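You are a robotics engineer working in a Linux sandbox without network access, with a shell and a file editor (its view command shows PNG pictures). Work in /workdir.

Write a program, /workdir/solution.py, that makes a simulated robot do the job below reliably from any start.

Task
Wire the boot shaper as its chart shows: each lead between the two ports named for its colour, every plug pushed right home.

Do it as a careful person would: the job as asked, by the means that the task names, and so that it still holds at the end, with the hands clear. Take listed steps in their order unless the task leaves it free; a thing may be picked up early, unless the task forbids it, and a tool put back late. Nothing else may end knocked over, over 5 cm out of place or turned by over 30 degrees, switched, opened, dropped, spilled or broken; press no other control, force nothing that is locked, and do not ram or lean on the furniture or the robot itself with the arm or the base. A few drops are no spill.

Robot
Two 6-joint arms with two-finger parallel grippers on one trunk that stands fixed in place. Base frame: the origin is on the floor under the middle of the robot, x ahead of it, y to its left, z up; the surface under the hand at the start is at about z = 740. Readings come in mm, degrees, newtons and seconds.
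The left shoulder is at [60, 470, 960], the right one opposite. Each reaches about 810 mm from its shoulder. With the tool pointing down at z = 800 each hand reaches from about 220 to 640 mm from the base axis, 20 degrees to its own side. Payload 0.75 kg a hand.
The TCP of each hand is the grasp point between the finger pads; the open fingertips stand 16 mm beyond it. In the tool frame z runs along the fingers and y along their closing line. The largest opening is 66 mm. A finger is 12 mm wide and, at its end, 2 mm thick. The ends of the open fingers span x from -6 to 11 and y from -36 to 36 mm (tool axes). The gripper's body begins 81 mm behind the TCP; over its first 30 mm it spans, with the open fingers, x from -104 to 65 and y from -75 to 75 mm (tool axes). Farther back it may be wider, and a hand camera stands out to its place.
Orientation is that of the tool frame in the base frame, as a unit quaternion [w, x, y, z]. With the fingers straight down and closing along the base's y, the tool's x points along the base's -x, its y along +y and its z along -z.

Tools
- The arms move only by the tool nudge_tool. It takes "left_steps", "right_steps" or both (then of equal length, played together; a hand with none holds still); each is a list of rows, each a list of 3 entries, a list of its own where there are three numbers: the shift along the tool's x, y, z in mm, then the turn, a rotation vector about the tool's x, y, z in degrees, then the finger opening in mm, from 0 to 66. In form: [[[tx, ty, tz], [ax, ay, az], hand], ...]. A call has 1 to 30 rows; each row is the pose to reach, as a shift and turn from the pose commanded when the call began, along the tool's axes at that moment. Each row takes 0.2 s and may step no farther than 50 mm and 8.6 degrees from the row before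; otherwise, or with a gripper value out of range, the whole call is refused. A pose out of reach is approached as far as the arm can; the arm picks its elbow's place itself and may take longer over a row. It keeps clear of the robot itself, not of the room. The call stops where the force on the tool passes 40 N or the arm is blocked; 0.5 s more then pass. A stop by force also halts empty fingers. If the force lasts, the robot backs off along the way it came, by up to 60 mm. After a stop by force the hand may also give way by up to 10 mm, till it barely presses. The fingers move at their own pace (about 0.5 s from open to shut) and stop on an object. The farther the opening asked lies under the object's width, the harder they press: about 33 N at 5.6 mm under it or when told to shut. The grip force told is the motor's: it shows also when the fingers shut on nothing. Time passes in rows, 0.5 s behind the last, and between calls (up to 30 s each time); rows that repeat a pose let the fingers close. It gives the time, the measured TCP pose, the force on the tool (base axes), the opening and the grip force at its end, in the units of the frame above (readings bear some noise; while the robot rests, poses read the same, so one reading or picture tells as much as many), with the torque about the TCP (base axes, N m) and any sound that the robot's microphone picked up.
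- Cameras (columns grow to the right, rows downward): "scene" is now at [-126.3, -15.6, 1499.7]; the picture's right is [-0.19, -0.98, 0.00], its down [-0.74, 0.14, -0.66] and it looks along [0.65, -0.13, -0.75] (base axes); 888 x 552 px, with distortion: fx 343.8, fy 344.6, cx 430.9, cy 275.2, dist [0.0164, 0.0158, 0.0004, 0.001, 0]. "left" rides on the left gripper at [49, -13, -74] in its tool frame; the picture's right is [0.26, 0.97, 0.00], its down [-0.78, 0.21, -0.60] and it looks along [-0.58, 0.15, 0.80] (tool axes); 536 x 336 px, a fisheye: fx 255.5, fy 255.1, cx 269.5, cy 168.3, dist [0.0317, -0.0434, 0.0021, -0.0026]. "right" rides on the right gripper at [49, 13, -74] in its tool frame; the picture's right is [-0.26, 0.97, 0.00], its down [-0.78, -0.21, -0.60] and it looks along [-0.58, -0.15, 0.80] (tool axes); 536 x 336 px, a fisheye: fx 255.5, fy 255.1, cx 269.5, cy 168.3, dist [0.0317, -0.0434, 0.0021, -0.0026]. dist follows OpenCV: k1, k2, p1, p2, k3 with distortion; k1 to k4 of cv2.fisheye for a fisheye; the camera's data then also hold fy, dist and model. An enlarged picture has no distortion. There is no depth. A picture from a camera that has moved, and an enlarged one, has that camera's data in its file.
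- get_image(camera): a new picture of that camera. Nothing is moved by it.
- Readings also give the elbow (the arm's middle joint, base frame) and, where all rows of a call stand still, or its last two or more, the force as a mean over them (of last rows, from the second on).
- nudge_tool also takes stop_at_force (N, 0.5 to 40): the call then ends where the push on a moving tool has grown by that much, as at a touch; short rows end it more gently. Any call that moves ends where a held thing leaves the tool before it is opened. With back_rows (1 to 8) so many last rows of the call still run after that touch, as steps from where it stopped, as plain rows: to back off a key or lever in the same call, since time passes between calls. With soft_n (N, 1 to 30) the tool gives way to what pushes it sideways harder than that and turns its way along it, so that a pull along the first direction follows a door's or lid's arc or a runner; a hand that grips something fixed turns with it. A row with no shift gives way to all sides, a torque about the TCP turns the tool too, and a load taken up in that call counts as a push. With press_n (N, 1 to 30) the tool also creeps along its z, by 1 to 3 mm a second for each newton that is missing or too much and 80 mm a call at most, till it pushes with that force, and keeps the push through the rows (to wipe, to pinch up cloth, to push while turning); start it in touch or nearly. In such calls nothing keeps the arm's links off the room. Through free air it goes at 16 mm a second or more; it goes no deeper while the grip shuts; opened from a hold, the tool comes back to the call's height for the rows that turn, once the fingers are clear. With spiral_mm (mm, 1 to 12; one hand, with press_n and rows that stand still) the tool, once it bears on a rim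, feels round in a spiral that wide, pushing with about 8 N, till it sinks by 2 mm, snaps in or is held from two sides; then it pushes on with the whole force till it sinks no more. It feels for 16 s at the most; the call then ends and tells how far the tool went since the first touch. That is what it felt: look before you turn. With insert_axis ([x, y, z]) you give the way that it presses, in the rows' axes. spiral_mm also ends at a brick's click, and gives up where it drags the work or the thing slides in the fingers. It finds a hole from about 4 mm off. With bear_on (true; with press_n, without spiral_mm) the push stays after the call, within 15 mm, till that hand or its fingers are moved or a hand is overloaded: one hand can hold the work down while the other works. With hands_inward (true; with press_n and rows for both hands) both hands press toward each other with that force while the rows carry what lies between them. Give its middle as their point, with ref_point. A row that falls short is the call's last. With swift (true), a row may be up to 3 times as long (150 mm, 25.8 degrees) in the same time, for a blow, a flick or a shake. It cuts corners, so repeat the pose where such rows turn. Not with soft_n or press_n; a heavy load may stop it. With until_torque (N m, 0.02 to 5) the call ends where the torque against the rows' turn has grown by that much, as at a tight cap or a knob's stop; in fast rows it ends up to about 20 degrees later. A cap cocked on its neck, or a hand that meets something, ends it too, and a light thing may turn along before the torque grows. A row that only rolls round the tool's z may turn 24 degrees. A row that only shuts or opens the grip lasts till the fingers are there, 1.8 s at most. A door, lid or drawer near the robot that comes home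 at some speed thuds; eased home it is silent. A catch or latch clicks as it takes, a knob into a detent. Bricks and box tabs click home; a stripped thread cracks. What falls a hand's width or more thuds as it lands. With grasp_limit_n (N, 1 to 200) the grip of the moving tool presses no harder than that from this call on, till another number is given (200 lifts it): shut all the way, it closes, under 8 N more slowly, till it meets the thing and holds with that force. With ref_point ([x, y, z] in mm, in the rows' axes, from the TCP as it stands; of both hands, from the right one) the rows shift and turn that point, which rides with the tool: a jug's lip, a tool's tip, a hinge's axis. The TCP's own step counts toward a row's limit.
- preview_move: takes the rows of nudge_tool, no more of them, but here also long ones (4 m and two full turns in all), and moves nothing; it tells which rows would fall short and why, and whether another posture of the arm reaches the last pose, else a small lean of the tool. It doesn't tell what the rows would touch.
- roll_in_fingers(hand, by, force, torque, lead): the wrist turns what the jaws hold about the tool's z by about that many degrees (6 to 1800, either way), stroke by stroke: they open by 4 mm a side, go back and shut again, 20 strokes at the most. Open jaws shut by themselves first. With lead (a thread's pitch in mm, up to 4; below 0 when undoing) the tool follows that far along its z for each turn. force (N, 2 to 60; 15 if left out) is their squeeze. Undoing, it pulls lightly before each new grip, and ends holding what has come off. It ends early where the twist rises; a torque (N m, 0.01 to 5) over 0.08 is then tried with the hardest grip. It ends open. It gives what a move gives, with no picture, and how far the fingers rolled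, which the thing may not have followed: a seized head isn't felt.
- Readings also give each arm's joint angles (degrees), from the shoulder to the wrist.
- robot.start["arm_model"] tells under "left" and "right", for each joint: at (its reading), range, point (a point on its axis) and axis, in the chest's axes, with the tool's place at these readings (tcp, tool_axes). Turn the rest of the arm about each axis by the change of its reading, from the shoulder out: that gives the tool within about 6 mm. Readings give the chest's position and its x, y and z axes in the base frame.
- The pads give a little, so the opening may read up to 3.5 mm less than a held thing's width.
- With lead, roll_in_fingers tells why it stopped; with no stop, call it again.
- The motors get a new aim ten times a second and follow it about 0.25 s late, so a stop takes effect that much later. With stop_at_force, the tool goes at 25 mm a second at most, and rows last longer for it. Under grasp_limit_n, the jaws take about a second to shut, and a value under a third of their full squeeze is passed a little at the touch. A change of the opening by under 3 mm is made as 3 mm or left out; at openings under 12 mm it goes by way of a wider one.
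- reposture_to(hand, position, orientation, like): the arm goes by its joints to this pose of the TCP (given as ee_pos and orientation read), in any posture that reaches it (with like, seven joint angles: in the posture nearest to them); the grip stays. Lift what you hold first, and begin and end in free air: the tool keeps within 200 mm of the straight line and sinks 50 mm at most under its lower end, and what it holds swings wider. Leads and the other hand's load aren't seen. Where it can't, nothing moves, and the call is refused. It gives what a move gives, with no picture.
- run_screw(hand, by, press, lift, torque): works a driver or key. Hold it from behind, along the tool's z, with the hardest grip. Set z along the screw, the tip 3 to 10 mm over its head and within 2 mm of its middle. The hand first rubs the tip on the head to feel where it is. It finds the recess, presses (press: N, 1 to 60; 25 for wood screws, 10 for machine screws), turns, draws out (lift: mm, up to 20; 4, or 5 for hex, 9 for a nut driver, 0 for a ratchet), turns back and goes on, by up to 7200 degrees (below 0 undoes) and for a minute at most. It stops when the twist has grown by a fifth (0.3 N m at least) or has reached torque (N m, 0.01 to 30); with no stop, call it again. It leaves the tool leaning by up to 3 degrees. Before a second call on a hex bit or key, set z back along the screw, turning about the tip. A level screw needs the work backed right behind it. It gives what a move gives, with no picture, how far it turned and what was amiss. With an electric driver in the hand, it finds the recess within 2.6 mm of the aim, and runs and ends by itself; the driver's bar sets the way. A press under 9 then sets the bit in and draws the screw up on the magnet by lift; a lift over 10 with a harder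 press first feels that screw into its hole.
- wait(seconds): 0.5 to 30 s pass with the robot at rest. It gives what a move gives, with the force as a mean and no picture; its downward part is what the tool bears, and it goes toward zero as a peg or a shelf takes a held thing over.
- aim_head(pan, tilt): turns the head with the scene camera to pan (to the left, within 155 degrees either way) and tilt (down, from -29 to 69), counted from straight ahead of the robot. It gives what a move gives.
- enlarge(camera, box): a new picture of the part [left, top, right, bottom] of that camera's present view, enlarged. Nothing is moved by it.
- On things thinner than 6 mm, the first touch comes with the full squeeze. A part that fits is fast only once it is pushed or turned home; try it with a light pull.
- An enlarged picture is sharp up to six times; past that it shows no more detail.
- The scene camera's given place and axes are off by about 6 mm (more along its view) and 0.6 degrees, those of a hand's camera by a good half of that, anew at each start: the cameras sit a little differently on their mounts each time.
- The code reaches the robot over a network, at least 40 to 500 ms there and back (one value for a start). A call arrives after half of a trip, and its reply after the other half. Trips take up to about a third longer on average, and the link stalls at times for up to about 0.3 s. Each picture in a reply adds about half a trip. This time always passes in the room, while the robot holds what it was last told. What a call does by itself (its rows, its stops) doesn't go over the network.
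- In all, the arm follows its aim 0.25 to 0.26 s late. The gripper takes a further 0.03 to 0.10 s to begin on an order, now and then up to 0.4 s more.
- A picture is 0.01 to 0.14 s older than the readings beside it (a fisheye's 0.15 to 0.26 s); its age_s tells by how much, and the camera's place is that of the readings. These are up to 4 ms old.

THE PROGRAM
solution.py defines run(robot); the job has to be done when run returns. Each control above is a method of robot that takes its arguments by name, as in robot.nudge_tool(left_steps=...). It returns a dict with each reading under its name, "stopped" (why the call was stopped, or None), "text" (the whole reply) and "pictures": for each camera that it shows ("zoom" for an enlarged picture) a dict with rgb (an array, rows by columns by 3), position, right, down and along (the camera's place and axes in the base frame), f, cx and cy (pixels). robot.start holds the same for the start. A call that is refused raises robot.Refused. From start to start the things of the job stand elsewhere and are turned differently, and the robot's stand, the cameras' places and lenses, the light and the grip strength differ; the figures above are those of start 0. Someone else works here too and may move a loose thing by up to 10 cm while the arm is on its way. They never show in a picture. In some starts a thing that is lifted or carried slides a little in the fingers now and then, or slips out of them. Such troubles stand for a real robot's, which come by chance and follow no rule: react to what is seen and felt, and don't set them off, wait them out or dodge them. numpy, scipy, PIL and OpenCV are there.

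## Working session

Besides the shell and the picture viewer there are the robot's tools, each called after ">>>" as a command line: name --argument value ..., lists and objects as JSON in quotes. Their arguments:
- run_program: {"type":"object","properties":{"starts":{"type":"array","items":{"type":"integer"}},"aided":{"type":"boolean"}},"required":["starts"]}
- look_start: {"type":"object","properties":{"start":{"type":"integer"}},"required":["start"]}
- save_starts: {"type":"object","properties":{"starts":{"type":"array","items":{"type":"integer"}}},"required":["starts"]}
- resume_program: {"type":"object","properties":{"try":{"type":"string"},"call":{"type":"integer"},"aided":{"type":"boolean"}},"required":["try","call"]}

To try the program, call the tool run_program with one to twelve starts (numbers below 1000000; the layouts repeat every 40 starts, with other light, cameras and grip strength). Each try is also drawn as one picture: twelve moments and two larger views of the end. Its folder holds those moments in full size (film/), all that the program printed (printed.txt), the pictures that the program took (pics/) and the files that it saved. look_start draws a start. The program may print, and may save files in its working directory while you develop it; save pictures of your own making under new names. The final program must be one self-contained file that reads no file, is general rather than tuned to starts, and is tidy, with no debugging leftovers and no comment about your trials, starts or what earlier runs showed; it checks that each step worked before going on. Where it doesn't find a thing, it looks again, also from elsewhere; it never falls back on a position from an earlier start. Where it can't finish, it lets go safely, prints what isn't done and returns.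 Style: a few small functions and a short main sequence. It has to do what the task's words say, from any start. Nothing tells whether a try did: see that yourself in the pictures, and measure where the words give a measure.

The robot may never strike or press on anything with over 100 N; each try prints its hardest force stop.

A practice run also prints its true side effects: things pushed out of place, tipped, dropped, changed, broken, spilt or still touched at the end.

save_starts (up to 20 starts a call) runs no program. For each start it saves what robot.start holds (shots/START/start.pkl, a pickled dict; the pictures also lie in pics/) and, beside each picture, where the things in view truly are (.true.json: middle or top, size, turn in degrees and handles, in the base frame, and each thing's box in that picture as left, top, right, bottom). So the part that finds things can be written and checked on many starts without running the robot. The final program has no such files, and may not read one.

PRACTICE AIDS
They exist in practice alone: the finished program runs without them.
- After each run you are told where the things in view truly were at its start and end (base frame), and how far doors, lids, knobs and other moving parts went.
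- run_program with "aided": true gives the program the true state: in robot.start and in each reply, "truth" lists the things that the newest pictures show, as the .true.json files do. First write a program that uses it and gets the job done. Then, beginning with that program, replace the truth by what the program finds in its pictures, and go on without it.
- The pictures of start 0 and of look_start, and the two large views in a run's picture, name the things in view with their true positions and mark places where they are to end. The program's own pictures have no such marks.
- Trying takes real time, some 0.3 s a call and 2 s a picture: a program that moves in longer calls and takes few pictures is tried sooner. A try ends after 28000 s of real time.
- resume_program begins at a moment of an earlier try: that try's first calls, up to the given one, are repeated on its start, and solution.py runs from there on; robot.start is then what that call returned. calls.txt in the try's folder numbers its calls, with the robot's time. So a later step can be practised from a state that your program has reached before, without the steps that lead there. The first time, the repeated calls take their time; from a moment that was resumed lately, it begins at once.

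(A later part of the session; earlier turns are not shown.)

```bash
cd /workdir && cat src/70* src/90*; cat dev/log.py
```

```text
# ---------------------------------------------------------------- handling a plug

SWAYS = ((0, 0), (0, 0), (7, 0), (-7, 0), (0, 7), (0, -7))
FORCES = (21, 25, 29, 32, 32)
GIVE = 0.15  # mm to a newton that the arm bends without its readings showing it
SHOULDER_GRIP = (-26.5, 0, 0)
LOOSE = 4  # N: a squeeze that lets a plug swivel between the fingers


def find_plug(arm, colour, guess):
    """The lying plug as the hand's camera shows it round about guess, or None. It may stand on its pin's tip."""
    view = arm.look()
    ray = unit(guess.p - view.pose.p)
    guesses = [pose @ Pose(R=about(1, pitch)) for depth, pitch in ((8, 0), (0, 0), (-8, 0), (-8, 20), (-14, 42))
               for pose in swung(guess.shifted(depth * ray))]
    pose, rating = sight(view, colour, guesses, arm.fingers(), (3, 2, 4, 3, 6, 4))
    return level(pose) if rating @ WEIGHTS > 2.2 and angle(level(pose).R[:, 0], guess.R[:, 0]) < 30 else None


def find_cable(cell, arm, colour, guess):
    """The piece of cable nearest to guess that the hand's camera shows, or None."""
    view, grid = arm.look(), plane(guess.p[:2] - 70, guess.p[:2] + 70, guess.p[2])
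    pieces = [Pose(piece.p, axes(piece.R[:, 0] * np.sign(piece.R[:, 0] @ guess.R[:, 0]), UP))
              for piece in cable_poses(grid[cell.trace(view, grid, arm.fingers())[colour] > 0])]
    return cheapest((distance(piece.p, guess.p) + angle(piece.R[:, 0], guess.R[:, 0]) / 2, piece) for piece in pieces
                    if angle(piece.R[:, 0], guess.R[:, 0]) < 35)[1]


def locate(cell, arm, move, guess):
    """The move's target as the hand's camera shows it."""
    colour = move.grasp.colour
    seen = find_cable(cell, arm, colour, guess) if move.by_cable else find_plug(arm, colour, guess)
    if seen is None or distance(seen.p, move.target.p) > 50:
        cell.misses.append((colour, move.target))
        raise Trouble("it is not where it was seen")
    return seen


def pick(cell, arm, move):
    """Closes in on the move's target under the hand's camera and takes it. Returns how far off it lay."""
    arm.opening = move.grasp.opening
    cell.travel(arm, move.target @ move.grasp.tool @ Pose((0, 0, -BACK)))
    seen = locate(cell, arm, move, move.target)
    grasp = adjusted(cell, arm.hand, move.target, move.grasp, seen)
    arm.opening = grasp.opening
    arm.glide((seen @ grasp.tool @ Pose((0, 0, -25))).shifted(10 * UP), step=15)
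    seen = locate(cell, arm, move, seen)
    cell.shifts.append(cell.shift + seen.p - move.target.p)
    arm.glide((seen @ grasp.tool).shifted(10 * UP), step=10, free=False)
    arm.touch_down(seen @ grasp.tool)
    arm.grip(0)
    if arm.gap > 1.38 * WIDTH[grasp.colour] or arm.gap < 2 and grasp.rear in (BODY, NECK) and not move.by_cable:
        raise Trouble(f"the fingers closed to {arm.gap} mm")
    return (seen.p - move.target.p) * (1, 1, 0)


def lift(arm):
    arm.glide((arm.pose @ Pose((0, 0, -20))).shifted(25 * UP))


def set_down(cell, arm, spot):
    """Carries what the hand holds to this tool pose and presses it on the bench, held so loosely that it lies flat."""
    rise = spot.R[:, 2] / spot.R[2, 2]
    cell.travel(arm, spot.shifted(18 * rise + 27 * UP), load=np.array([0, 0, 45]))
    arm.glide(spot.shifted(18 * rise))
    arm.grip(0, LOOSE)
    arm.touch_down(spot, rise)


def let_go(arm, colour):
    """Opens the fingers and draws them off along their length."""
    arm.grip(min(max(arm.gap + 4, WIDTH[colour] + 13), 66))
    arm.glide(arm.pose @ Pose((0, 0, -55)), step=12, free=False)


def find_port(cell, view, port):
    """The port's disc in the hand's picture, told from its neighbours by the pattern of all ports; None if in doubt."""
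    names, matches = sorted(PORTS, key=lambda name: name != port), []
    for y in range(-56, 57, 28):
        rig, contrasts = match_rig(view, cell.rig.shifted((0, y, 0)), (15, 12, 10, 2, 2, 3), names)
        disc = rig @ Pose((*PORTS[port], DECK))
        matches.append(((distance(disc.p, cell.port(port).p) / 45) ** 2 - np.tanh(2 * contrasts).sum(), disc, contrasts[0]))
    cost, disc, contrast = cheapest(matches)
    rival = cheapest(match for match in matches if distance(match[1].p, disc.p) > 35)[0]
    return disc if contrast > 0.3 and rival > cost + 0.8 else None


def follow_disc(view, guess, spread, hiding, afield):
    """The disc's pose and the share of its rim that is seen; where that is small, it may be looked for farther afield."""
    spread, ray = (spread, spread, spread, 2.5, 2.5, 0.1), unit(guess.p - view.pose.p)
    fits = [fit(view, DISC, guess, spread, hiding)]
    if afield and fits[0][1] < 0.9:
        radius = int(9 * view.f[0] / np.linalg.norm(guess.p - view.pose.p))
        starts = seek(view, DISC, [guess.shifted(depth * ray) for depth in range(-30, 31, 6)], hiding, radius)
        fits += [fit(view, DISC, start, spread, hiding) for start in starts[:3]]
    pose, shares = max(fits, key=lambda found: found[1][0] - np.linalg.norm(found[0].p - guess.p) / 200)
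    return pose, shares[0]


class Insertion:
    """A plug in the fingers and the port that it goes into, both as the hand's camera last showed them."""

    def __init__(self, cell, arm, colour, port):
        self.cell, self.arm, self.colour, self.port, self.pin = cell, arm, colour, port, PIN[colour]
        self.held, self.disc, self.standing, self.azimuth = Grasp(colour).tool.inv, cell.port(port), None, None

    def tool(self, gap):
        """The tool's pose that holds the plug upright over its hole, this far from home."""
        return upright(self.disc, self.azimuth, gap) @ self.held.inv

    def offset(self, x):
        """Where this point of the plug's axis is, from the middle of the disc."""
        return self.disc.inv(self.arm.pose(self.held((x, 0, 0))))

    def gap(self):
        return self.offset(HALF_BODY)[2]

    def check_grip(self):
        if self.arm.gap < 2:
            raise Trouble("the plug slipped out of the fingers")

    def see_hold(self):
        """Finds how the plug lies in the fingers, and tells whether it can go into the port like that."""
        self.check_grip()
        arm = self.arm
        guesses = [arm.pose @ self.held @ Pose((-d, 0, d), about(1, pitch)) for d in (-6, 0, 6, 12) for pitch in range(-24, 25, 12)]
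        pose, rating = sight(arm.look(), self.colour, guesses, arm.fingers(), (3, 1.5, 3, 3, 6, 2))
        self.held = arm.pose.inv @ pose
        along, _, above = self.held.inv(PAD)
        return rating @ WEIGHTS > 2.2 and 35 < angle(self.held.R[:, 0], UP) < 66 and along < 8 and -10 < above < 7.5

    def look(self, spread=1.2, box=(150, 0, 390, 260)):
        """Follows the disc and the plug, which has either stayed in the fingers or stayed in the hole, in a new picture."""
        arm, shape, free = self.arm, plug_shape(self.colour), self.gap() > self.pin
        view, side, plug = arm.look(box), spread if arm.opening else 0.7, arm.pose @ self.held
        self.disc, share = follow_disc(view, self.disc, spread + 2, arm.fingers() + [plug(part) for part, _ in shape], free)
        fits = [fit(view, shape, guess, (spread, side, spread, 1, 2 * spread, 1.5 * side), arm.fingers(),
                    keep=lambda points: self.disc.inv(guess(points))[:, 2] > 1)
                for guess in [plug] + ([] if free else [self.disc @ self.standing])]
        plug, shares = max(fits, key=lambda found: found[1] @ WEIGHTS)
        self.held, self.standing = arm.pose.inv @ plug, self.disc.inv @ plug
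        if shares[0] < 0.4 or share < 0.5 and free:
            raise Trouble("the plug or the port is not to be seen")

    def approach(self):
        """Carries the plug to just over its port."""
        arm, cell = self.arm, self.cell
        self.azimuth = stance(cell, arm.hand, self.port, self.held)[1]
        if self.azimuth is None:
            raise Trouble("the hand cannot get at the port")
        outward = np.sign(PORTS[self.port][1]) or np.sign(SHOULDERS[arm.hand][1])
        lookout = upright(self.disc, self.azimuth) @ Grasp(self.colour, 44).tool @ Pose((22, 0, -110))
        for side in (35, -25, 70):
            cell.travel(arm, lookout @ Pose((0, side * outward, 0)), load=self.held((HALF_BODY + self.pin, 0, 0)))
            self.check_grip()
            if disc := find_port(cell, arm.look(None), self.port):
                break
        else:
            raise Trouble(f"{self.port} cannot be told from its neighbours")
        self.disc = disc
        self.look(2.5, (110, 0, 430, 260))
        arm.glide(self.tool(self.pin + 14).shifted(-10 * heading(self.azimuth)))
        self.look(1.5)

    def align(self, ahead):
        """Brings the pin's tip just over the hole, or this far beyond it."""
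        shift = ahead * heading(self.azimuth)
        for _ in range(4):
            self.arm.glide(self.tool(self.pin + 3).shifted(shift), step=5)
            self.check_grip()
            self.look()
            if np.linalg.norm((self.offset(HALF_BODY + self.pin) - shift @ self.disc.R)[:2]) < 1.3:
                break
        return shift

    def enter(self):
        """Puts the pin into the hole, trying a little nearer and farther where it lands on the rim."""
        for ahead in (0, 0, 1.2, -1.2, 2.2, -2.2):
            shift = self.align(ahead)
            tool = self.tool(self.pin - 8).shifted(shift)
            self.arm.glide(tool, step=2, free=False)
            for force in (6, 14):
                self.arm.push(tool, -force * UP)
                self.look(2)
                if self.gap() < self.pin - 5 or self.arm.snapped:
                    return True
                if self.gap() > self.pin - 2:
                    break
        return False

    def sliding(self, since):
        """Whether the fingers have slid along the plug since they held it so, or would meet the deck before it is home."""
        tips = self.disc.inv(self.tool(0)(np.vstack([part for part, _ in finger_shape(self.arm.gap)])))
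        return tips[:, 2].min() < 1 or (self.held.inv(PAD) - since.inv(PAD))[0] > 7

    def press(self, entry, force, sway=(0, 0)):
        """Pushes the plug down its hole from where the tool entered it. True once it has snapped home."""
        arm, down = self.arm, -self.disc.R[:, 2]
        depth = (arm.pose.p - entry.p) @ down + max(self.gap() - self.pin / 3, 0) + GIVE * force
        arm.push(entry.shifted(depth * down), np.r_[sway, 0] + force * down)
        if not arm.snapped:
            self.look(2)
        return arm.snapped

    def seat(self):
        """Sways the plug under a light push until it slides, then pushes harder and harder until it snaps home."""
        entry, held = self.arm.pose, self.held
        for sway in SWAYS:
            if self.press(entry, 15, sway) or self.sliding(held) or self.gap() < 0.3 * self.pin + 1:
                entry = self.arm.pose if any(sway) else entry
                break
        for force in FORCES:
            if self.arm.snapped or self.sliding(held) or self.gap() > self.pin:
                break
            self.press(entry, force)
        self.arm.relax()

    def take_neck(self):
        """Leaves the plug standing in its hole and takes it by the neck, so that the fingers bear on its shoulders."""
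        arm, R = self.arm, self.tool(0).R
        arm.grip(WIDTH[self.colour] + 12)
        for _ in range(4):
            arm.glide(Pose((self.disc @ self.standing)(SHOULDER_GRIP) - R @ PAD, R), step=5)
            self.held = arm.pose.inv @ self.disc @ self.standing
            self.look(2.5)
            if np.abs(self.held.inv(PAD) - SHOULDER_GRIP).max() < 1.8:
                break
        arm.grip(0)
        self.look(2.5)

    def run(self):
        self.arm.snapped = False
        self.approach()
        try:
            for _ in range(4):
                if self.gap() > self.pin - 2:
                    if not self.enter():
                        break
                else:
                    self.take_neck()
                self.seat()
                if self.arm.snapped:
                    return
            raise Trouble(f"the plug did not go home in {self.port}")
        finally:
            if self.arm.snapped:
                self.cell.home.add(self.port)
                let_go(self.arm, self.colour)
            else:
                self.arm.glide(self.tool(self.pin + 20), step=5, free=False)


# ---------------------------------------------------------------- the job

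MOST_MOVES = 50


def next_lead(cell):
    """The lead to work on: one that is half done, else one that no other lies over; one that gives trouble waits."""
    todo = [colour for colour in CHART if cell.open_ports(colour)]

    def rank(colour):
        covering = sum(lies_over(cell.cables[other], cell.cables[colour]) for other in todo if other != colour)
        return cell.tries[colour] // 7, len(cell.open_ports(colour)), covering

    return min(todo, key=rank)


def choose_move(cell, colour):
    """The next move for this lead, from the head's pictures or else from the hands'."""
    cell.confirm(colour)
    plan, seen = Plan(cell, colour), len(cell.loose[colour])
    if seen < len(plan.ports) == 2 and cell.tries[colour] % 3 and (move := plan.tug()):
        return move
    if not seen and (cell.tries[colour] % 3 != 1 or not plan.tug()):
        cell.search(colour)
    return plan.plug_move() or plan.tug()


def carry_out(cell, arm, move):
    colour = move.grasp.colour
    spot = (move.spot or move.target @ move.grasp.tool).shifted(pick(cell, arm, move))
    if not move.port:
        lift(arm)
        set_down(cell, arm, spot)
        return let_go(arm, colour)
    for flatten in (move.spot is not None, True):
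        if flatten:
            lift(arm)
            set_down(cell, arm, spot)
            arm.grip(0)
        lift(arm)
        insertion = Insertion(cell, arm, colour, move.port)
        if insertion.see_hold():
            return insertion.run()
    raise Trouble("the plug lies askew in the fingers")


def recover(cell, arm, move):
    """Lays down what the hand still holds in the air, and clears the hand."""
    try:
        if arm.opening == 0 and arm.gap > 2 and arm.pose.p[2] > move.target.p[2] + 30:
            set_down(cell, arm, move.spot or move.target @ move.grasp.tool)
    finally:
        let_go(arm, move.grasp.colour)


def advance(cell):
    """Looks over the bench and takes one lead a step on."""
    cell.survey()
    colour = next_lead(cell)
    cell.tries[colour] += 1
    move = choose_move(cell, colour)
    if move is None:
        raise Trouble(f"no way to take the {colour} lead")
    try:
        carry_out(cell, cell.arms[move.hand], move)
    except (Trouble, cell.robot.Refused):
        recover(cell, cell.arms[move.hand], move)
        raise
    finally:
        cell.taken.append(move.target @ move.grasp.tool)


def attempt(step, cell):
    """Runs a step and tells whether it worked."""
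    try:
        step(cell)
    except (Trouble, cell.robot.Refused) as trouble:
        print(f"A step failed: {trouble}")
        return False
    return True


def run(robot):
    cell = Cell(robot)
    if any(attempt(Cell.prepare, cell) for _ in range(2)):
        for _ in range(MOST_MOVES):
            if len(cell.home) < len(PORTS):
                attempt(advance, cell)
    attempt(Cell.clear, cell)
    for colour in CHART:
        for port in cell.open_ports(colour):
            print(f"Not done: the {colour} lead is not home in {port}.")


# ================= dev logging (monkeypatches; not part of the final program)
import pickle, time as _time, traceback
np.set_printoptions(precision=1,suppress=True,linewidth=250)
_L=open('log.txt','w',buffering=1); _S={'n':0,'t':0,'truth':None,'fits':[],'col':'red','real':_time.time()}
def log(*a): print(f"{_S['t']:6.1f}",*a,file=_L)
def _f(p):
    if p is None: return 'None'
    return f"({p.p[0]:.0f},{p.p[1]:.0f},{p.p[2]:.0f} y{np.degrees(np.arctan2(p.R[1,0],p.R[0,0])):.0f} p{np.degrees(np.arcsin(p.R[2,0])):.0f})"
def _tr(col):
    return ' '.join(f"{np.array(x['centre']).astype(int).tolist()}t{x.get('tilt')}" for x in (_S['truth'] or []) if x['name']==col+' plug')
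class _Spy:
    def __init__(s,r): s._r=r
    def __getattr__(s,k):
        v=getattr(s._r,k)
        if k in('start','Refused') or not callable(v): return v
        def call(**kw):
            r=v(**kw); _S['t']=r.get('t',_S['t'])
            if r.get('pictures') and 'truth' in r: _S['truth']=r['truth']
            ex=[l for l in r['text'].split('\n') if not l.startswith(('t:','left_','right_','chest','head','left joints','right joints','stops so far'))]
            if ex and (k not in('enlarge','get_image') or 'heard' in r['text']): log('     !',' | '.join(ex).replace('; the commanded pose now lies on the row\'s line, as far along as the tool got','').replace('the force on the tool','F').replace('; the commanded pose is now the measured one','').replace('(the readings are from after the stop)','').replace('F changed by as much as was asked','touch')[:260])
            return r
        return call
def _save(view,tag,items,marks=()):
    _S['n']+=1; name=f"v{_S['n']:03d}_{_S['col']}_{tag}"
    im=(255*(view.rgb[...,::-1]/255)**.7).astype(np.uint8).copy()
    for shape,pose,hid,col in items:
        for q in view.project(pose(outline(view,shape,pose,hid)[0]))[::2]: cv2.circle(im,(int(q[0]*16),int(q[1]*16)),14,col,-1,cv2.LINE_AA,4)
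    for p,col in marks:
        q=view.project(p)
        if np.abs(q).max()<5000: cv2.drawMarker(im,(int(q[0]),int(q[1])),col,cv2.MARKER_CROSS,7)
    cv2.imwrite(name+'.jpg',im)
    d=dict(view.__dict__); d['pose']=(view.pose.p,view.pose.R); d['rgb']=cv2.imencode('.png',view.rgb.astype(np.uint8))[1]
    pickle.dump((d,[(g.p,g.R,sp,h,r.p,r.R,sh) for _,g,sp,h,r,sh in _S['fits']],_S.pop('extra',None)),open(name+'.vw','wb'))
    _S['fits'].clear()
    return name[:4]
_fit=fit
def fit(view,shape,guess,spread,hiding=(),**k):
    r=_fit(view,shape,guess,spread,hiding,**k); _S['view']=view; _S['fits'].append((shape,guess,spread,hiding,r[0],r[1])); return r
def _wrap(owner,name,after=None,before=None,always=False):
    f=owner[name] if isinstance(owner,dict) else getattr(owner,name)
    def g(*a,**k):
        if before: before(*a,**k)
        try: r=f(*a,**k)
        except Exception:
            if always: after(None,*a,**k)
            raise
        if after: after(r,*a,**k)
        return r
    if isinstance(owner,dict): owner[name]=g
    else: setattr(owner,name,g)
_G=globals(); _clear=lambda *a,**k:_S['fits'].clear()
_wrap(Arm,'look',lambda r,*a,**k:_S.__setitem__('view',r))
def _a_sight(r,view,colour,guesses,hiding=(),spread=None):
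    p,s=r; _S['rating']=s
    if spread:
        guess=guesses[10] if len(guesses)>20 else guesses[7]; _S['extra']=(guess.p,guess.R,hiding)
        _S['vn']=_save(view,'sight' if len(guesses)>20 else 'held',[(plug_shape(colour),p,hiding,(255,255,0) if s@WEIGHTS>2.2 else (0,0,255))])
        if len(guesses)>20: log('   sight',_S['vn'],_f(p),'d',p.p-guess.p,np.round(s*100).astype(int))
    else: _S.setdefault('conf',[]).append(f"{_f(p)}{s@WEIGHTS:.1f}/{s[0]:.2f}")
_wrap(_G,'sight',_a_sight,_clear)
def _a_cable(r,cell,arm,colour,guess):
    _S['extra']=(guess.p,guess.R,arm.fingers())
    log('   cable',_save(_S['view'],'cable',[],[(guess.p,(0,0,255))]+([(r((x,0,0)),(255,255,0)) for x in (-8,0,8)] if r else [])),_f(r),'guess',_f(guess))
_wrap(_G,'find_cable',_a_cable)
def _heldtxt(I,sh):
    d=Grasp(I.colour).tool@I.held; return f"pad {I.held.inv(PAD)} tilt {angle(I.held.R[:,0],UP):.0f} rot {turn_vector(d.R).round().astype(int)} {np.round(sh*100).astype(int)}"
_wrap(Insertion,'see_hold',lambda r,I:log('   held',_S['vn'],r,_heldtxt(I,_S['rating']),'gap',I.arm.gap))
def _a_look(r,I,*a,**k):
    D=[f for f in _S['fits'] if f[0] is DISC]; H=[f for f in _S['fits'] if f[0] is not DISC]
    if not H: return
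    sh,g,sp,h,p,s=next(f for f in D if f[4] is I.disc); g=D[0][1]; P=I.arm.pose@I.held; hf=max(H,key=lambda f:f[5]@WEIGHTS)
    if len(D)>1: log('   SEEK',[int(f[5][0]*100) for f in D])
    log('   look',_save(_S['view'],'disc',[(sh,p,h,(0,0,255)),(hf[0],hf[4],hf[3],(255,255,0))]),_heldtxt(I,hf[5]),'disc d',p.p-g.p,int(s[0]*100),'tip',I.offset(14+I.pin)[:2],'gap %.1f'%I.gap(),'lean',(-(p.inv@P).R[:2,0]*57.3).round().astype(int),'tz',[(int(x['centre'][2]),x.get('tilt')) for x in (_S['truth'] or []) if x['name']==I.colour+' plug' and np.hypot(*(np.array(x['centre'])-p.p)[:2])<60])
_wrap(Insertion,'look',_a_look,_clear,True)
_wrap(Arm,'push',lambda r,arm,pose,force:log('    push',np.round(force).astype(int),'err',arm.pose.p-pose.p,'F',arm.reply[arm.hand+'_contact_force'],'g',arm.gap))
_wrap(Insertion,'enter',lambda r,I:log('  ENTERED',r,'az',I.azimuth,'q',I.arm.joints.astype(int)))
_wrap(Insertion,'run',lambda r,I:log('INSERTED',I.port,I.port in I.cell.home,'true',_tr(I.colour)))
_mr=match_rig
def match_rig(*a,**k):
    r=_mr(*a,**k); _S.setdefault('rigs',[]).append(r); return r
def _a_port(r,cell,view,port):
    ms=[(rig((*PORTS[port],DECK))-cell.port(port).p,np.tanh(2*c).sum()) for rig,c in _S['rigs'][-5:]]
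    if r is None: log('   DOUBT'); r=cell.port(port)
    _S['extra']=(cell.rig.p,cell.rig.R,port,set(cell.home))
    log('   port',_save(view,'port',[],[(r((*(np.array(PORTS[n])-PORTS[port]),0)),(0,0,255) if n==port else (255,255,0)) for n in PORTS]),port,'off',r.p-cell.port(port).p,' '.join(f"{o[1]:.0f}:{s:.2f}" for o,s in ms))
_wrap(_G,'find_port',_a_port)
_wrap(Arm,'calibrate',lambda r,a:log('calib',a.hand,a.camera_error,np.round(max(f[5].sum() for f in _S['fits']),2),_save(_S['view'],'cal',[(finger_shape(a.gap),a.pose@Pose(a.camera_error),(),(255,255,0))])),_clear)
def _a_follow(r,a,route,*x,**k):
    g=forward(a.hand,route[-1]); e=a.pose.p-g.p
    if np.linalg.norm(e)>(6 if len(route)<8 else 14) and 'stop_at_force' not in k: log('     move',len(route),a.pose.p,'err',e,'rot',turn_vector(a.pose.R@g.R.T),'sag',a.sag,'' if k.get('free',True) else 'touch')
_wrap(Arm,'follow',_a_follow)
_wrap(Arm,'touch_down',lambda r,a,p,*x:log('    down',a.pose.p,'err',a.pose.p-p.p,'F',a.reply[a.hand+'_contact_force'],'dt %.1f'%(_S['t']-_S['t0']),'g',a.gap),lambda *a:_S.__setitem__('t0',_S['t']))
_wrap(Arm,'grip',lambda r,a,o,sq=200:log('     grip',round(o),sq,'->',a.gap,a.reply[a.hand+'_finger_force'],a.pose.p))
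def _a_lead(r,c): _S['col']=r
_wrap(_G,'next_lead',_a_lead)
def _a_confirm(r,c,colour,view=None):
    n=_save(view or c.view,'scene',[(plug_shape(k),p,(),(255,0,255) if k!=colour else (255,255,0)) for k in c.loose for p in c.loose[k]])
    log('SURVEY' if view is None else 'SEARCH',n,colour,' '.join(_f(p) for p in c.loose[colour]),'| true',_tr(colour))
    log('   conf',' '.join(_S.pop('conf',[])))
_wrap(Cell,'confirm',_a_confirm)
def _a_best(r,c,colour):
    if r: log('PLAN',r.hand,'CABLE'*r.by_cable,_f(r.target),f"t{r.grasp.tilt}/{r.grasp.turned}{'' if r.grasp.rear==BODY else 'r%d'%r.grasp.rear} c{r.grasp.cost:.0f} ->",_f(r.spot@(Grasp(colour) if r.port else r.grasp.squared).tool.inv) if r.spot else '',r.port or '')
_wrap(_G,'choose_move',_a_best)
_wrap(_G,'adjusted',lambda r,c,h,t,g,s:r is g or log('   adjusted c%.0f'%r.cost))
_wrap(Insertion,'take_neck',None,lambda *a:log('  NECK'))
_wrap(_G,'recover',None,lambda *a:log('  RECOVER',repr(__import__('sys').exc_info()[1])[:150]))
_adv=advance
def advance(cell):
    try:
        cell.clear()
        pickle.dump((cell.home,cell.tries,cell.shift,cell.shifts,(cell.rig.p,cell.rig.R),{h:(a.sag,a.camera_error,a.opening) for h,a in cell.arms.items()}),open(f"state_{_S['t']:.1f}.pkl",'wb'))
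        _adv(cell)
    except Exception as e:
        log('TROUBLE',repr(e)[:200])
        if not isinstance(e,Trouble):
            log(traceback.format_exc())
            if not isinstance(e,cell.robot.Refused): raise
        _S['bad']=_S.get('bad',0)+(.3 if 'no way' in repr(e) else 1)
        if _S['bad']>=_S.get('cap',8): raise _Enough()
        raise Trouble('')
    if sum(cell.tries.values())>=28 and len(cell.home)<10: raise _Enough()
class _Enough(Exception): pass
def print(*a,file=None,_p=print,**k):
    if file or not a[0].startswith('A step'): _p(*a,file=file,**k)
_run=run
def run(robot):
    try: _run(_Spy(robot))
    except _Enough: log('CAPPED')
    except Exception: log('CRASH',traceback.format_exc()); print('CRASH',traceback.format_exc()[-600:])
    log('END real',int(_time.time()-_S['real']))
```

```bash
cd /workdir && cat dev/seg.sh; for s in "3 310 340" "18 625 655" "1 845 872"; do set -- $s; echo == $1; dev/seg.sh 027_start$1 $2 $3 'push|heard|look|ENTERED|INSERTED|NECK' | tail -14 | cut -c1-220; done
```

```text
#!/bin/bash
# seg.sh run t0 t1 [grep]
awk -v a=$2 -v b=$3 '$1>=a && $1<=b' runs/$1/log.txt | sed 's/  */ /g; s/\[ /[/g; s/ \]/]/g; s/\. / /g; s/\.\]/]/g' | grep -E "${4:-.}" | cut -c1-190
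== 3
 310.4 look v052 pad [-2.7 -0.1 3.1] tilt 57 rot [-2 -2 -1] [100 93 99] disc d [-0.2 -0.2 -0.1] 100 tip [-0.7 -0.5] gap 16.1 lean [1 0] tz [(814, 1)]
 315.6 push [0 0 -6] err [1.5 0.3 0.4] F [4.2, 1.7, -4.4] g 11.2
 315.6 look v053 pad [-2.6 0.2 3.1] tilt 59 rot [-2 -4 0] [100 100 98] disc d [0 0.6 -0.2] 91 tip [0.6 -0.3] gap 6.6 lean [2 1] tz [(804, 2)]
 315.6 ENTERED True az 0 q [39 34 112 -111 36 141]
 319.3 push [0 0 -15] err [-0 -0.1 1.2] F [-2.1, -0.9, 1.2] g 11.2
 319.3 look v054 pad [-2.3 0 3.1] tilt 59 rot [-2 -4 0] [100 100 99] disc d [0.3 -0.3 0] 95 tip [0.3 0.1] gap 3.9 lean [2 0] tz [(801, 2)]
 323.1 push [0 0 -21] err [-0.2 -0.2 2] F [-1.6, 1.6, 2.1] g 11.2
 323.1 look v055 pad [-2.4 0.2 3.3] tilt 58 rot [-2 -3 0] [100 100 100] disc d [0.2 0.3 0.1] 89 tip [0.2 0.1] gap 2.5 lean [2 0] tz [(800, 2)]
 327.3 push [0 0 -25] err [-0.1 -0.1 2.5] F [-6.0, -2.4, 3.9] g 11.2
 327.3 look v056 pad [-2.1 0.1 2.6] tilt 60 rot [-2 -5 -1] [100 100 100] disc d [-0.4 -0.2 0] 90 tip [-0.3 0.1] gap 1.6 lean [3 0] tz [(799, 2)]
 331.6 ! heard: snap
 331.6 push [1 0 -29] err [0.1 -0 3.2] F [-7.3, -1.8, 6.4] g 11.2
 337.2 INSERTED RIGHT FORM PROBE True true [363, -187, 746]t90 [530, -234, 799]t2
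== 18
 627.5 look v095 pad [-5.8 0.7 -0.3] tilt 42 rot [1 13 0] [100 96 100] disc d [-1.6 -2.7 1.9] 92 tip [-103.6 3.1] gap 67.4 lean [-2 2] tz []
 633.1 look v096 pad [-5.6 0.1 0.6] tilt 43 rot [1 12 0] [100 99 92] disc d [-6 -3.7 1.4] 87 tip [-5.2 2.9] gap 23.6 lean [1 1] tz [(821, 1)]
 635.0 look v097 pad [-5.9 -0 0.6] tilt 43 rot [1 12 0] [100 96 100] disc d [0.5 -0.3 0.6] 86 tip [-1.3 -0.2] gap 15.8 lean [0 0] tz [(813, 0)]
 640.2 push [0 0 -6] err [0.9 -0.2 -0.1] F [4.1, 0.1, -3.0] g 11.3
 640.2 look v098 pad [-5.9 -0.1 -0.5] tilt 41 rot [1 14 -1] [98 100 97] disc d [-0.1 -0.4 0.2] 91 tip [1.4 0.5] gap 5.7 lean [-3 -1] tz [(803, 0)]
 640.2 ENTERED True az 10 q [-31 29 109 79 29 -110]
 643.6 push [0 0 -15] err [0.1 0.3 0] F [-2.8, 1.9, 0.3] g 11.3
 643.6 look v099 pad [-5.6 -0.4 -1.3] tilt 38 rot [2 17 -1] [98 100 100] disc d [0.4 -0.2 -0.1] 89 tip [2 0.7] gap 2.7 lean [-5 -1] tz [(800, 1)]
 647.4 ! heard: snap
 647.4 push [0 1 -21] err [0.1 -0 1.6] F [-4.7, 1.7, 3.9] g 11.3
 652.1 INSERTED LEFT FORM PROBE True true [532, 106, 797]t1 [529, 284, 800]t1
== 1
 846.3 look v099 pad [-3.1 -0.1 -5.1] tilt 65 rot [3 -10 1] [90 100 95] disc d [-2.4 10.3 -0.4] 100 tip [-7.9 -12.7] gap 28.3 lean [-1 1] tz [(826, 1)]
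 849.3 look v100 pad [-3.4 0.1 -5.1] tilt 66 rot [4 -11 1] [75 94 93] disc d [0.4 -0.1 0.1] 100 tip [-1.1 0.3] gap 16.9 lean [0 0] tz [(814, 1)]
 855.4 push [0 0 -6] err [0.6 0 0.3] F [-0.5, 0.0, -2.5] g 11.2
 855.4 look v101 pad [-3.2 0 -5.4] tilt 67 rot [4 -12 1] [68 100 80] disc d [0.6 0.1 0] 89 tip [-0.8 -0.1] gap 6.6 lean [1 0] tz [(804, 0)]
 855.4 ENTERED True az 0 q [-31 38 111 127 40 -151]
 859.9 push [-1 0 -15] err [0.1 0.3 -0.3] F [-0.8, -0.4, -2.6] g 11.2
 859.9 look v102 pad [-3.4 -0.4 -5.3] tilt 66 rot [4 -11 1] [96 100 77] disc d [-3.3 -1.5 0.3] 80 tip [2.9 1.6] gap 1.7 lean [1 0] tz [(799, 0)]
 864.4 ! heard: snap
 864.4 push [-1 0 -21] err [-0 0.2 1] F [-3.1, 0.6, 1.7] g 11.2
 870.0 INSERTED LEFT FORM PROBE True true [579, 284, 799]t0 [605, 162, 795]t100
```

```bash
cd /workdir && grep -h "heard" runs/027_*/log.txt | sed 's/^ *[0-9.]* *//' | sed 's/[0-9.]\+/N/g' | sort | uniq -c | sort -rn | head -20; head -c 1500 runs/027_start3/calls.txt; ls runs/027_start3 | grep -v '^v\|state_'
```

```text
    110 ! heard: snap
      1 ! heard: thud
      1 ! heard: snap | stopped in row N (left hand): F passed its limit at N N 
      1 ! heard: pop | stopped in row N (left hand): F passed its limit at N N 
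1 5.0 s nudge_tool
2 5.9 s reposture_to
3 9.7 s nudge_tool
4 10.6 s reposture_to
5 10.8 s enlarge
6 11.4 s enlarge
7 13.0 s aim_head
8 13.1 s get_image
9 14.0 s enlarge
10 16.7 s enlarge
11 17.2 s enlarge
12 24.9 s nudge_tool
13 25.0 s enlarge
14 27.3 s nudge_tool
15 27.4 s enlarge
16 29.8 s nudge_tool
17 31.2 s nudge_tool
18 32.5 s nudge_tool
19 33.8 s nudge_tool
20 35.2 s nudge_tool
21 36.9 s nudge_tool
22 37.0 s enlarge
23 43.3 s nudge_tool
24 43.5 s get_image
25 46.4 s enlarge
26 48.7 s nudge_tool
27 48.8 s enlarge
28 50.7 s nudge_tool
29 50.8 s enlarge
30 53.3 s nudge_tool
31 55.9 s nudge_tool
32 56.1 s enlarge
33 60.0 s nudge_tool
34 60.1 s enlarge
35 64.2 s nudge_tool
36 65.5 s nudge_tool
37 66.9 s nudge_tool
38 69.0 s nudge_tool
39 76.0 s nudge_tool
40 76.8 s reposture_to
41 77.0 s enlarge
42 79.0 s enlarge
43 85.2 s nudge_tool
44 85.4 s enlarge
45 88.1 s nudge_tool
46 88.3 s enlarge
47 90.6 s nudge_tool
48 92.3 s nudge_tool
49 93.5 s nudge_tool
50 94.8 s nudge_tool
51 96.0 s nudge_tool
52 97.5 s nudge_tool
53 99.2 s nudge_tool
54 99.3 s enlarge
55 107.2 s nudge_tool
56 107.4 s get_image
57 110.4 s enlarge
58 112.8 s nudge_tool
59 113.0 s enlarge
60 114.8 s nudge_tool
61 115.0 s enlarge
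62 117.2 s nudge_tool
63 119.9 s nudge_tool
64 120.0 s enlarge
65 123.5 s nudge_tool
66 123.7 s enlarge
67 127.4 s nudge_tool
68 128.7 s nudge_tool
69 130.1 s nudge_tool
70 132.2 s nudge_tool
71 137.9 s nudge_tool
72 138.8 s reposture_to
73 138.9 s enlarge
74 140.9 s enlarge
75 141.4 scalls.txt
film
film.png
log.txt
pics
printed.txt
solution.py
```

```bash
cd /workdir && for s in "3 yellow" "18 green" "1 green" "12 blue" "12 black"; do set -- $s; echo == $1 $2; grep -E "SURVEY.*$2|INSERTED" runs/027_start$1/log.txt | sed 's/  */ /g' | grep -E "$2|INSERTED" | awk '{s=$0; sub(/.*true/,"",s); print $1,$2,$3,$4,$5,s}' | grep -E "$2|INSERTED" | tail -22 | cut -c1-150; done; cat runs/027_start3/printed.txt | head -40
```

```text
== 3 yellow
69.0 INSERTED HEAT L True  [421, 281, 750]t77 [532, 112, 791]t1
132.2 INSERTED LEFT FORM HEAT  [529, 290, 794]t1 [532, 112, 789]t0
197.0 INSERTED RIGHT FORM HEAT  [529, -290, 795]t1 [433, -526, 747]t90
264.8 INSERTED HEAT R True  [529, -290, 789]t0 [532, -112, 795]t1
272.8 SURVEY v045 yellow (323,-469,746  [237, -204, 746]t90 [323, -470, 746]t90
337.2 INSERTED RIGHT FORM PROBE  [363, -187, 746]t90 [530, -234, 799]t2
346.2 SURVEY v057 yellow (366,-186,746  [363, -187, 746]t90 [528, -234, 800]t2
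411.6 INSERTED PROBE R True  [532, -56, 804]t0 [528, -234, 800]t2
472.7 INSERTED PROBE L True  [425, -61, 749]t90 [532, 56, 803]t2
551.5 INSERTED LEFT FORM PROBE  [529, 234, 803]t1 [532, 56, 797]t0
612.2 INSERTED START True true  [532, 0, 804]t1 [411, 84, 746]t90
693.8 INSERTED START SWITCH OUT  [532, 0, 797]t0 [344, 0, 804]t0
== 18 green
73.6 INSERTED LEFT FORM HEAT  [488, 539, 748]t81 [529, 340, 793]t1
153.5 INSERTED HEAT L True  [532, 162, 794]t1 [529, 340, 789]t0
223.0 INSERTED RIGHT FORM HEAT  [415, -110, 747]t90 [529, -240, 795]t1
382.6 INSERTED HEAT R True  [533, -62, 800]t2 [529, -240, 789]t0
442.4 INSERTED RIGHT FORM PROBE  [529, -184, 803]t1 [343, -274, 746]t90
511.0 INSERTED PROBE R True  [529, -184, 797]t0 [532, -6, 801]t0
518.7 SURVEY v081 green (306,-84,746  [305, -81, 746]t90 [299, -377, 746]t90
588.2 INSERTED PROBE L True  [533, 106, 803]t2 [406, -27, 748]t80
595.9 SURVEY v090 green (411,-27,746  [532, 106, 797]t1 [405, -27, 749]t77
652.1 INSERTED LEFT FORM PROBE  [532, 106, 797]t1 [529, 284, 800]t1
712.9 INSERTED START SWITCH OUT  [344, 50, 804]t0 [306, 215, 746]t90
801.0 INSERTED START True true  [345, 50, 797]t2 [532, 50, 804]t1
== 1 green
89.0 INSERTED LEFT FORM HEAT  [483, 490, 747]t90 [579, 340, 791]t1
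162.1 INSERTED HEAT L True  [582, 162, 794]t1 [579, 340, 789]t0
244.6 INSERTED RIGHT FORM HEAT  [518, -46, 748]t81 [579, -240, 792]t1
333.8 INSERTED HEAT R True  [582, -62, 809]t1 [579, -240, 789]t0
407.4 INSERTED RIGHT FORM PROBE  [361, -138, 750]t70 [579, -185, 802]t1
563.2 INSERTED PROBE R True  [581, -6, 799]t2 [579, -184, 797]t1
573.1 SURVEY v075 green (346,-87,746  [344, -90, 746]t90 [374, -363, 746]t90
614.3 SURVEY v078 green (365,-92,746  [366, -92, 746]t90 [374, -363, 746]t90
654.6 SURVEY v081 green (369,-96,746  [373, -91, 746]t90 [374, -363, 746]t90
712.0 SURVEY v084 green (420,-28,746  [436, 263, 747]t88 [422, -26, 746]t90
786.0 SURVEY v093 green (487,91,746  [468, 250, 750]t70 [483, 91, 750]t84
870.0 INSERTED LEFT FORM PROBE  [579, 284, 799]t0 [605, 162, 795]t100
880.4 SURVEY v103 green |  [578, 284, 800]t2 [605, 164, 796]t103
922.9 SURVEY v108 green |  [578, 284, 800]t2 [605, 164, 796]t103
1028.6 INSERTED START True true  [583, 50, 803]t2 [498, 131, 746]t90
1119.3 INSERTED START SWITCH OUT  [582, 50, 797]t0 [394, 49, 803]t2
1129.9 SURVEY v133 green |  [578, 284, 800]t2 [605, 164, 796]t103
1172.9 SURVEY v138 green |  [578, 284, 800]t2 [605, 164, 796]t103
1215.5 SURVEY v143 green |  [578, 284, 800]t2 [605, 164, 796]t103
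1263.5 SURVEY v148 green |  [578, 284, 800]t2 [605, 164, 796]t103
1307.4 SURVEY v153 green |  [578, 284, 800]t2 [605, 164, 796]t103
== 12 blue
81.1 INSERTED LEFT FORM HEAT  [479, 390, 796]t1 [365, 247, 747]t90
170.8 INSERTED HEAT L True  [479, 390, 789]t0 [482, 212, 794]t1
284.1 INSERTED RIGHT FORM PROBE  [479, -134, 803]t0
368.3 INSERTED PROBE R True  [482, 44, 803]t1 [479, -134, 797]t0
489.9 INSERTED START True true  [482, 100, 803]t1
571.2 INSERTED START SWITCH OUT  [482, 100, 797]t1 [294, 99, 803]t1
581.9 SURVEY v067 blue (386,-351,748  [423, -64, 747]t90 [387, -358, 747]t90
667.0 SURVEY v072 blue (383,-348,748  [336, -85, 752]t93 [387, -355, 747]t90
729.6 INSERTED RIGHT FORM HEAT  [346, -76, 749]t84 [479, -190, 795]t1
739.1 SURVEY v082 blue (351,-81,748  [346, -76, 749]t84 [479, -190, 789]t1
895.1 INSERTED HEAT R True  [482, -12, 792]t1 [479, -190, 789]t0
1167.7 INSERTED PROBE L True  [483, 156, 803]t2 [379, 10, 746]t90
1250.1 INSERTED LEFT FORM PROBE  [482, 156, 797]t0 [479, 334, 804]t1
== 12 black
81.1 INSERTED LEFT FORM HEAT  [479, 390, 796]t1 [365, 247, 747]t90
170.8 INSERTED HEAT L True  [479, 390, 789]t0 [482, 212, 794]t1
284.1 INSERTED RIGHT FORM PROBE  [479, -134, 803]t0
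368.3 INSERTED PROBE R True  [482, 44, 803]t1 [479, -134, 797]t0
378.8 SURVEY v045 black |  [239, 516, 746]t90
428.8 SURVEY v048 black (270,239,746  [274, 471, 746]t90
489.9 INSERTED START True true  [482, 100, 803]t1
499.7 SURVEY v058 black (279,187,746  [482, 100, 797]t1 [280, 188, 746]t90
571.2 INSERTED START SWITCH OUT  [482, 100, 797]t1 [294, 99, 803]t1
729.6 INSERTED RIGHT FORM HEAT  [346, -76, 749]t84 [479, -190, 795]t1
895.1 INSERTED HEAT R True  [482, -12, 792]t1 [479, -190, 789]t0
1167.7 INSERTED PROBE L True  [483, 156, 803]t2 [379, 10, 746]t90
1250.1 INSERTED LEFT FORM PROBE  [482, 156, 797]t0 [479, 334, 804]t1
```

```bash
cd /workdir && cat dev/seat.py; python dev/seat.py runs/027_* | cut -c1-200 | head -130
```

```text
import sys,re
for d in sys.argv[1:]:
    cur=None; last=''
    for l in open(d+'/log.txt'):
        p=l.split()
        if len(p)<2: continue
        if p[1]=='SURVEY': col=p[3]
        if p[1]=='PLAN': hand=p[2][0]
        if p[1]=='look':
            m=re.search(r'tilt (\d+).*gap (\S+) lean \[ *(\S+) +(\S+)\] tz \[\((\d+), (\d+)',l)
            last=f"{m.group(5)[1:]}/{m.group(6)}({m.group(3)},{m.group(4)})" if m else '?'
            if m: tilt=m.group(1)
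            if cur is not None and pushed: cur.append(last); pushed=False
        if p[1]=='push': pushed=True
        if p[1]=='ENTERED' and p[2]=='True': cur=(cur or [])+[f't{tilt} az{p[4]}',last]; pushed=False
        if p[1]=='NECK' and cur: cur.append('N')
        if p[1] in('INSERTED','RECOVER') and cur:
            print(d[-2:],p[0][:-2],col[:3],hand,'OK' if p[1]=='INSERTED' else 'NO',' '.join(cur[:9])); cur=None
t1 89 red l OK t52 az5 09/1(-3,0) 99/1(-3,0) 95/1(-3,0) 91/1(-3,0)
t1 162 red l OK t45 az5 09/1(-3,0) 94/1(-4,0)
t1 244 blu r OK t52 az0 09/2(-4,0) 99/1(-5,0) 99/1(-5,0) 92/1(-5,0)
t1 333 blu r OK t48 az15 09/1(-2,0)
t1 407 yel r OK t60 az0 04/1(1,-1) 02/1(1,-1)
t1 563 yel r OK t56 az25 04/2(0,0) 02/2(-1,0) 99/2(0,0)
t1 870 gre l OK t67 az0 04/0(1,0) 99/0(1,0)
t1 1028 bla l OK t54 az-10 03/2(0,0)
t1 1119 bla l OK t60 az-85 03/2(0,0)
10 79 red l OK t56 az-20 09/1(-1,1) 00/1(-1,1) 96/1(-1,1) 92/1(-1,1)
10 168 red l OK t64 az5 08/2(-4,1) 01/2(-4,0) 95/1(-3,0) 93/1(-4,0)
10 229 blu r OK t53 az0 09/1(-2,0)
10 373 blu l OK t56 az-10 07/1(-2,1) 99/1(-3,0) 94/1(-3,1)
10 437 yel r OK t54 az5 99/1(-1,-1)
10 532 yel l OK t70 az-5 03/0(-1,0)
10 595 gre l OK t53 az0 03/2(1,1)
10 703 gre l OK t56 az15 03/3(1,0)
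10 765 bla l OK t52 az-85 03/1(-1,3)
10 834 bla l OK t63 az0 03/1(-2,0)
12 81 red l OK t52 az25 10/0(-2,-1) 96/1(-4,-2)
12 170 red l OK t56 az0 10/0(-2,0) 99/1(-3,0) 94/1(-4,0)
12 284 yel r OK t54 az0 03/0(0,0)
12 368 yel r OK t62 az30 03/1(0,0)
12 489 bla l OK t56 az0 03/1(1,0)
12 571 bla l OK t61 az-100 03/1(0,1)
12 729 blu r OK t51 az0 10/0(-2,0) 95/1(-3,0)
12 895 blu r OK t50 az5 08/1(-2,0) 94/1(-4,0) 92/1(-5,1) 92/1(-4,2) N 92/1(-1,1) 92/1(-2,0) 92/1(-1,1)
12 1167 gre l OK t46 az0 03/2(1,0)
12 1250 gre l OK t66 az30 04/1(0,0)
18 73 red l OK t54 az5 09/0(-2,-1) 99/1(-3,-1) 93/1(-4,-1)
18 153 red l OK t54 az0 09/1(-1,0) 94/1(-3,1)
18 223 blu r OK t53 az0 09/1(-1,1) 95/1(-3,0)
18 382 blu r OK t53 az0 11/2(0,1) 01/2(-1,2) 01/2(-2,2) 01/2(-1,2) 01/2(-1,2) 01/2(-1,2) 00/2(-1,1) 00/2(-1,2)
18 442 yel r OK t60 az0 03/1(2,1)
18 511 yel r OK t48 az20 01/0(-1,0)
18 588 gre l OK t51 az0 03/2(1,0)
18 652 gre l OK t41 az10 03/0(-3,-1) 00/1(-5,-1)
18 712 bla l OK t60 az-80 04/0(-1,1)
18 801 bla l OK t69 az-5 04/1(0,1)
t2 75 red l OK t52 az10 09/2(-4,0) 01/1(-4,0) 00/1(-4,-1) 99/1(-4,-1) 96/1(-4,-1)
t2 144 red l OK t62 az0 09/1(-1,0)
t2 201 yel r OK t56 az0 03/1(0,0)
t2 281 yel r OK t67 az30 01/1(0,0) 01/1(0,0)
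t2 391 bla l OK t56 az-85 04/1(-1,1)
t2 452 bla l OK t57 az-10 03/1(-2,1)
22 100 red l OK t52 az0 10/3(-5,1) 02/2(-5,0) 02/2(-5,0) 01/1(-5,0) 00/1(-5,0) 00/1(-6,0) 00/1(-5,0) 96/1(-5,0)
22 185 red l OK t54 az-10 08/1(-3,1) 01/1(-4,1) 99/1(-4,1) 93/1(-5,1)
22 273 blu r OK t52 az-10 09/2(-4,0) 02/2(-4,1) 00/0(-4,1) 95/1(-5,1)
22 360 blu r OK t43 az0 09/2(-3,0) 99/1(-4,0) 95/1(-4,0) 91/1(-5,0)
22 419 gre r OK t54 az20 03/1(-2,-1)
22 555 gre l OK t66 az0 03/1(1,0)
22 610 yel r OK t60 az-10 03/1(2,0)
22 779 yel r OK t36 az5 06/6(-1,0) 04/6(-1,1) 04/6(-1,1) 04/7(-1,1) 04/7(-2,1) 04/7(-2,1) 04/7(-2,1) 04/7(-3,1)
22 837 bla l OK t55 az-90 04/0(-1,2)
22 1148 bla r OK t51 az15 03/1(-1,0)
t3 69 red l OK t55 az0 09/0(-2,0) 91/1(-2,0)
t3 132 red l OK t40 az15 10/1(-1,0) 94/1(-1,-1)
t3 197 blu r OK t53 az0 10/0(-2,0) 95/1(-4,0)
t3 264 blu r OK t53 az0 08/1(-2,-1) 00/1(-4,-1) 95/1(-4,0)
t3 337 yel r OK t59 az0 04/2(2,1) 01/2(2,0) 00/2(2,0) 99/2(3,0)
t3 411 yel r OK t68 az10 04/0(0,0)
t3 472 gre r OK t54 az30 03/2(-1,0)
t3 551 gre l OK t53 az5 03/1(-1,-1)
t3 612 bla l OK t55 az-20 04/1(0,0)
t3 693 bla l OK t60 az-85 04/0(-1,2)
31 71 red l OK t56 az0 10/1(-2,1) 00/1(-4,0) 97/1(-4,0) 91/1(-4,0)
31 132 red l OK t46 az0 08/1(-3,1) 92/1(-3,1)
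31 292 blu r OK t52 az-15 09/2(-4,0) 96/1(-3,1) 93/1(-3,1)
31 350 blu r OK t52 az0 08/1(-2,0) 94/1(-2,0)
31 410 yel r OK t53 az0 04/2(-2,0) 01/2(-2,0)
31 485 yel r OK t68 az0 03/1(1,0)
31 555 gre r OK t53 az25 03/2(-2,0)
31 625 gre l OK t46 az0 03/1(-1,-1)
31 686 bla l OK t54 az-85 04/0(0,1)
31 765 bla r OK t68 az10 03/2(0,0)
t4 80 red l OK t54 az0 09/0(-2,0) 00/1(-3,-1) 96/1(-3,0)
t4 162 red l OK t61 az0 04/1(-2,0)
t4 229 blu r OK t53 az0 09/0(-2,0) 97/1(-2,0)
t4 538 blu r OK t59 az-5 09/2(-4,-1) 01/1(-4,0) 00/1(-4,0) 00/1(-4,0) 00/1(-4,0) 00/1(-4,1) 99/1(-4,0) 99/1(-4,0)
t4 653 yel r OK t57 az-5 03/1(2,0)
t4 712 yel r OK t34 az25 04/1(-4,-1)
t4 788 gre l OK t60 az-10 03/1(-1,0)
t4 995 gre l OK t67 az0 03/2(2,-1)
t4 1060 bla l OK t55 az-85 03/1(-1,1)
t4 1198 bla l OK t67 az-30 04/5(3,-1) 04/7(5,-3) 04/8(5,-3) 04/7(5,-2) 04/7(5,-3) 04/7(5,-2) 04/7(5,-3) 04/7(5,-3)
t6 74 red l OK t51 az10 09/0(-3,-1) 91/1(-4,-1)
t6 143 red l OK t52 az0 09/0(-3,0) 94/1(-5,0)
t6 214 blu r OK t50 az-5 09/1(-3,0) 94/1(-5,0)
t6 313 blu r OK t59 az10 08/1(-3,-1) 94/1(-3,-1)
t6 381 yel r OK t58 az-5 03/0(1,0)
t6 539 yel r OK t49 az25 02/2(1,0) 99/2(1,0)
t6 664 gre l OK t56 az0 03/1(-1,0)
t6 756 gre l OK t44 az10 03/2(-1,-1)
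t6 924 bla l OK t51 az-90 04/3(0,1) 02/3(0,2) 01/4(0,2) 01/4(0,2) 01/4(3,12)
t6 1148 bla l OK t57 az-15 02/3(2,0)
t8 112 red l OK t62 az30 10/2(-4,-2) 02/2(-4,-2) 01/2(-4,-2) 99/1(-3,-2) 99/1(-3,-2) 96/1(-3,-2)
t8 217 red l OK t50 az0 08/2(-4,0) 02/2(-4,0) 00/1(-4,0) 95/1(-4,0) 91/1(-4,0)
t8 296 yel r OK t58 az0 03/1(-1,0)
t8 382 yel r OK t66 az30 03/2(2,1)
t8 718 blu r OK t56 az0 09/1(-3,0) 99/1(-4,0) 96/1(-4,0)
t8 790 blu r OK t55 az15 09/1(-2,-1) 93/1(-2,-1)
t9 73 red l OK t54 az5 09/1(-3,1) 96/1(-3,0)
t9 226 red l OK t39 az-5 08/1(-4,0) 91/1(-4,0)
t9 297 blu r OK t58 az0 09/1(-2,-1) 93/1(-3,0)
t9 382 blu r OK t66 az-25 09/1(-2,0) 94/1(-3,1)
t9 461 yel r OK t48 az-15 04/0(-1,1)
t9 520 yel r OK t45 az0 03/0(0,0)
t9 587 gre r OK t57 az20 03/2(0,0)
t9 781 gre l OK t62 az0 03/1(0,0)
t9 857 bla l OK t68 az-90 03/0(0,1)
t9 990 bla r OK t60 az0 03/1(-1,0)
```

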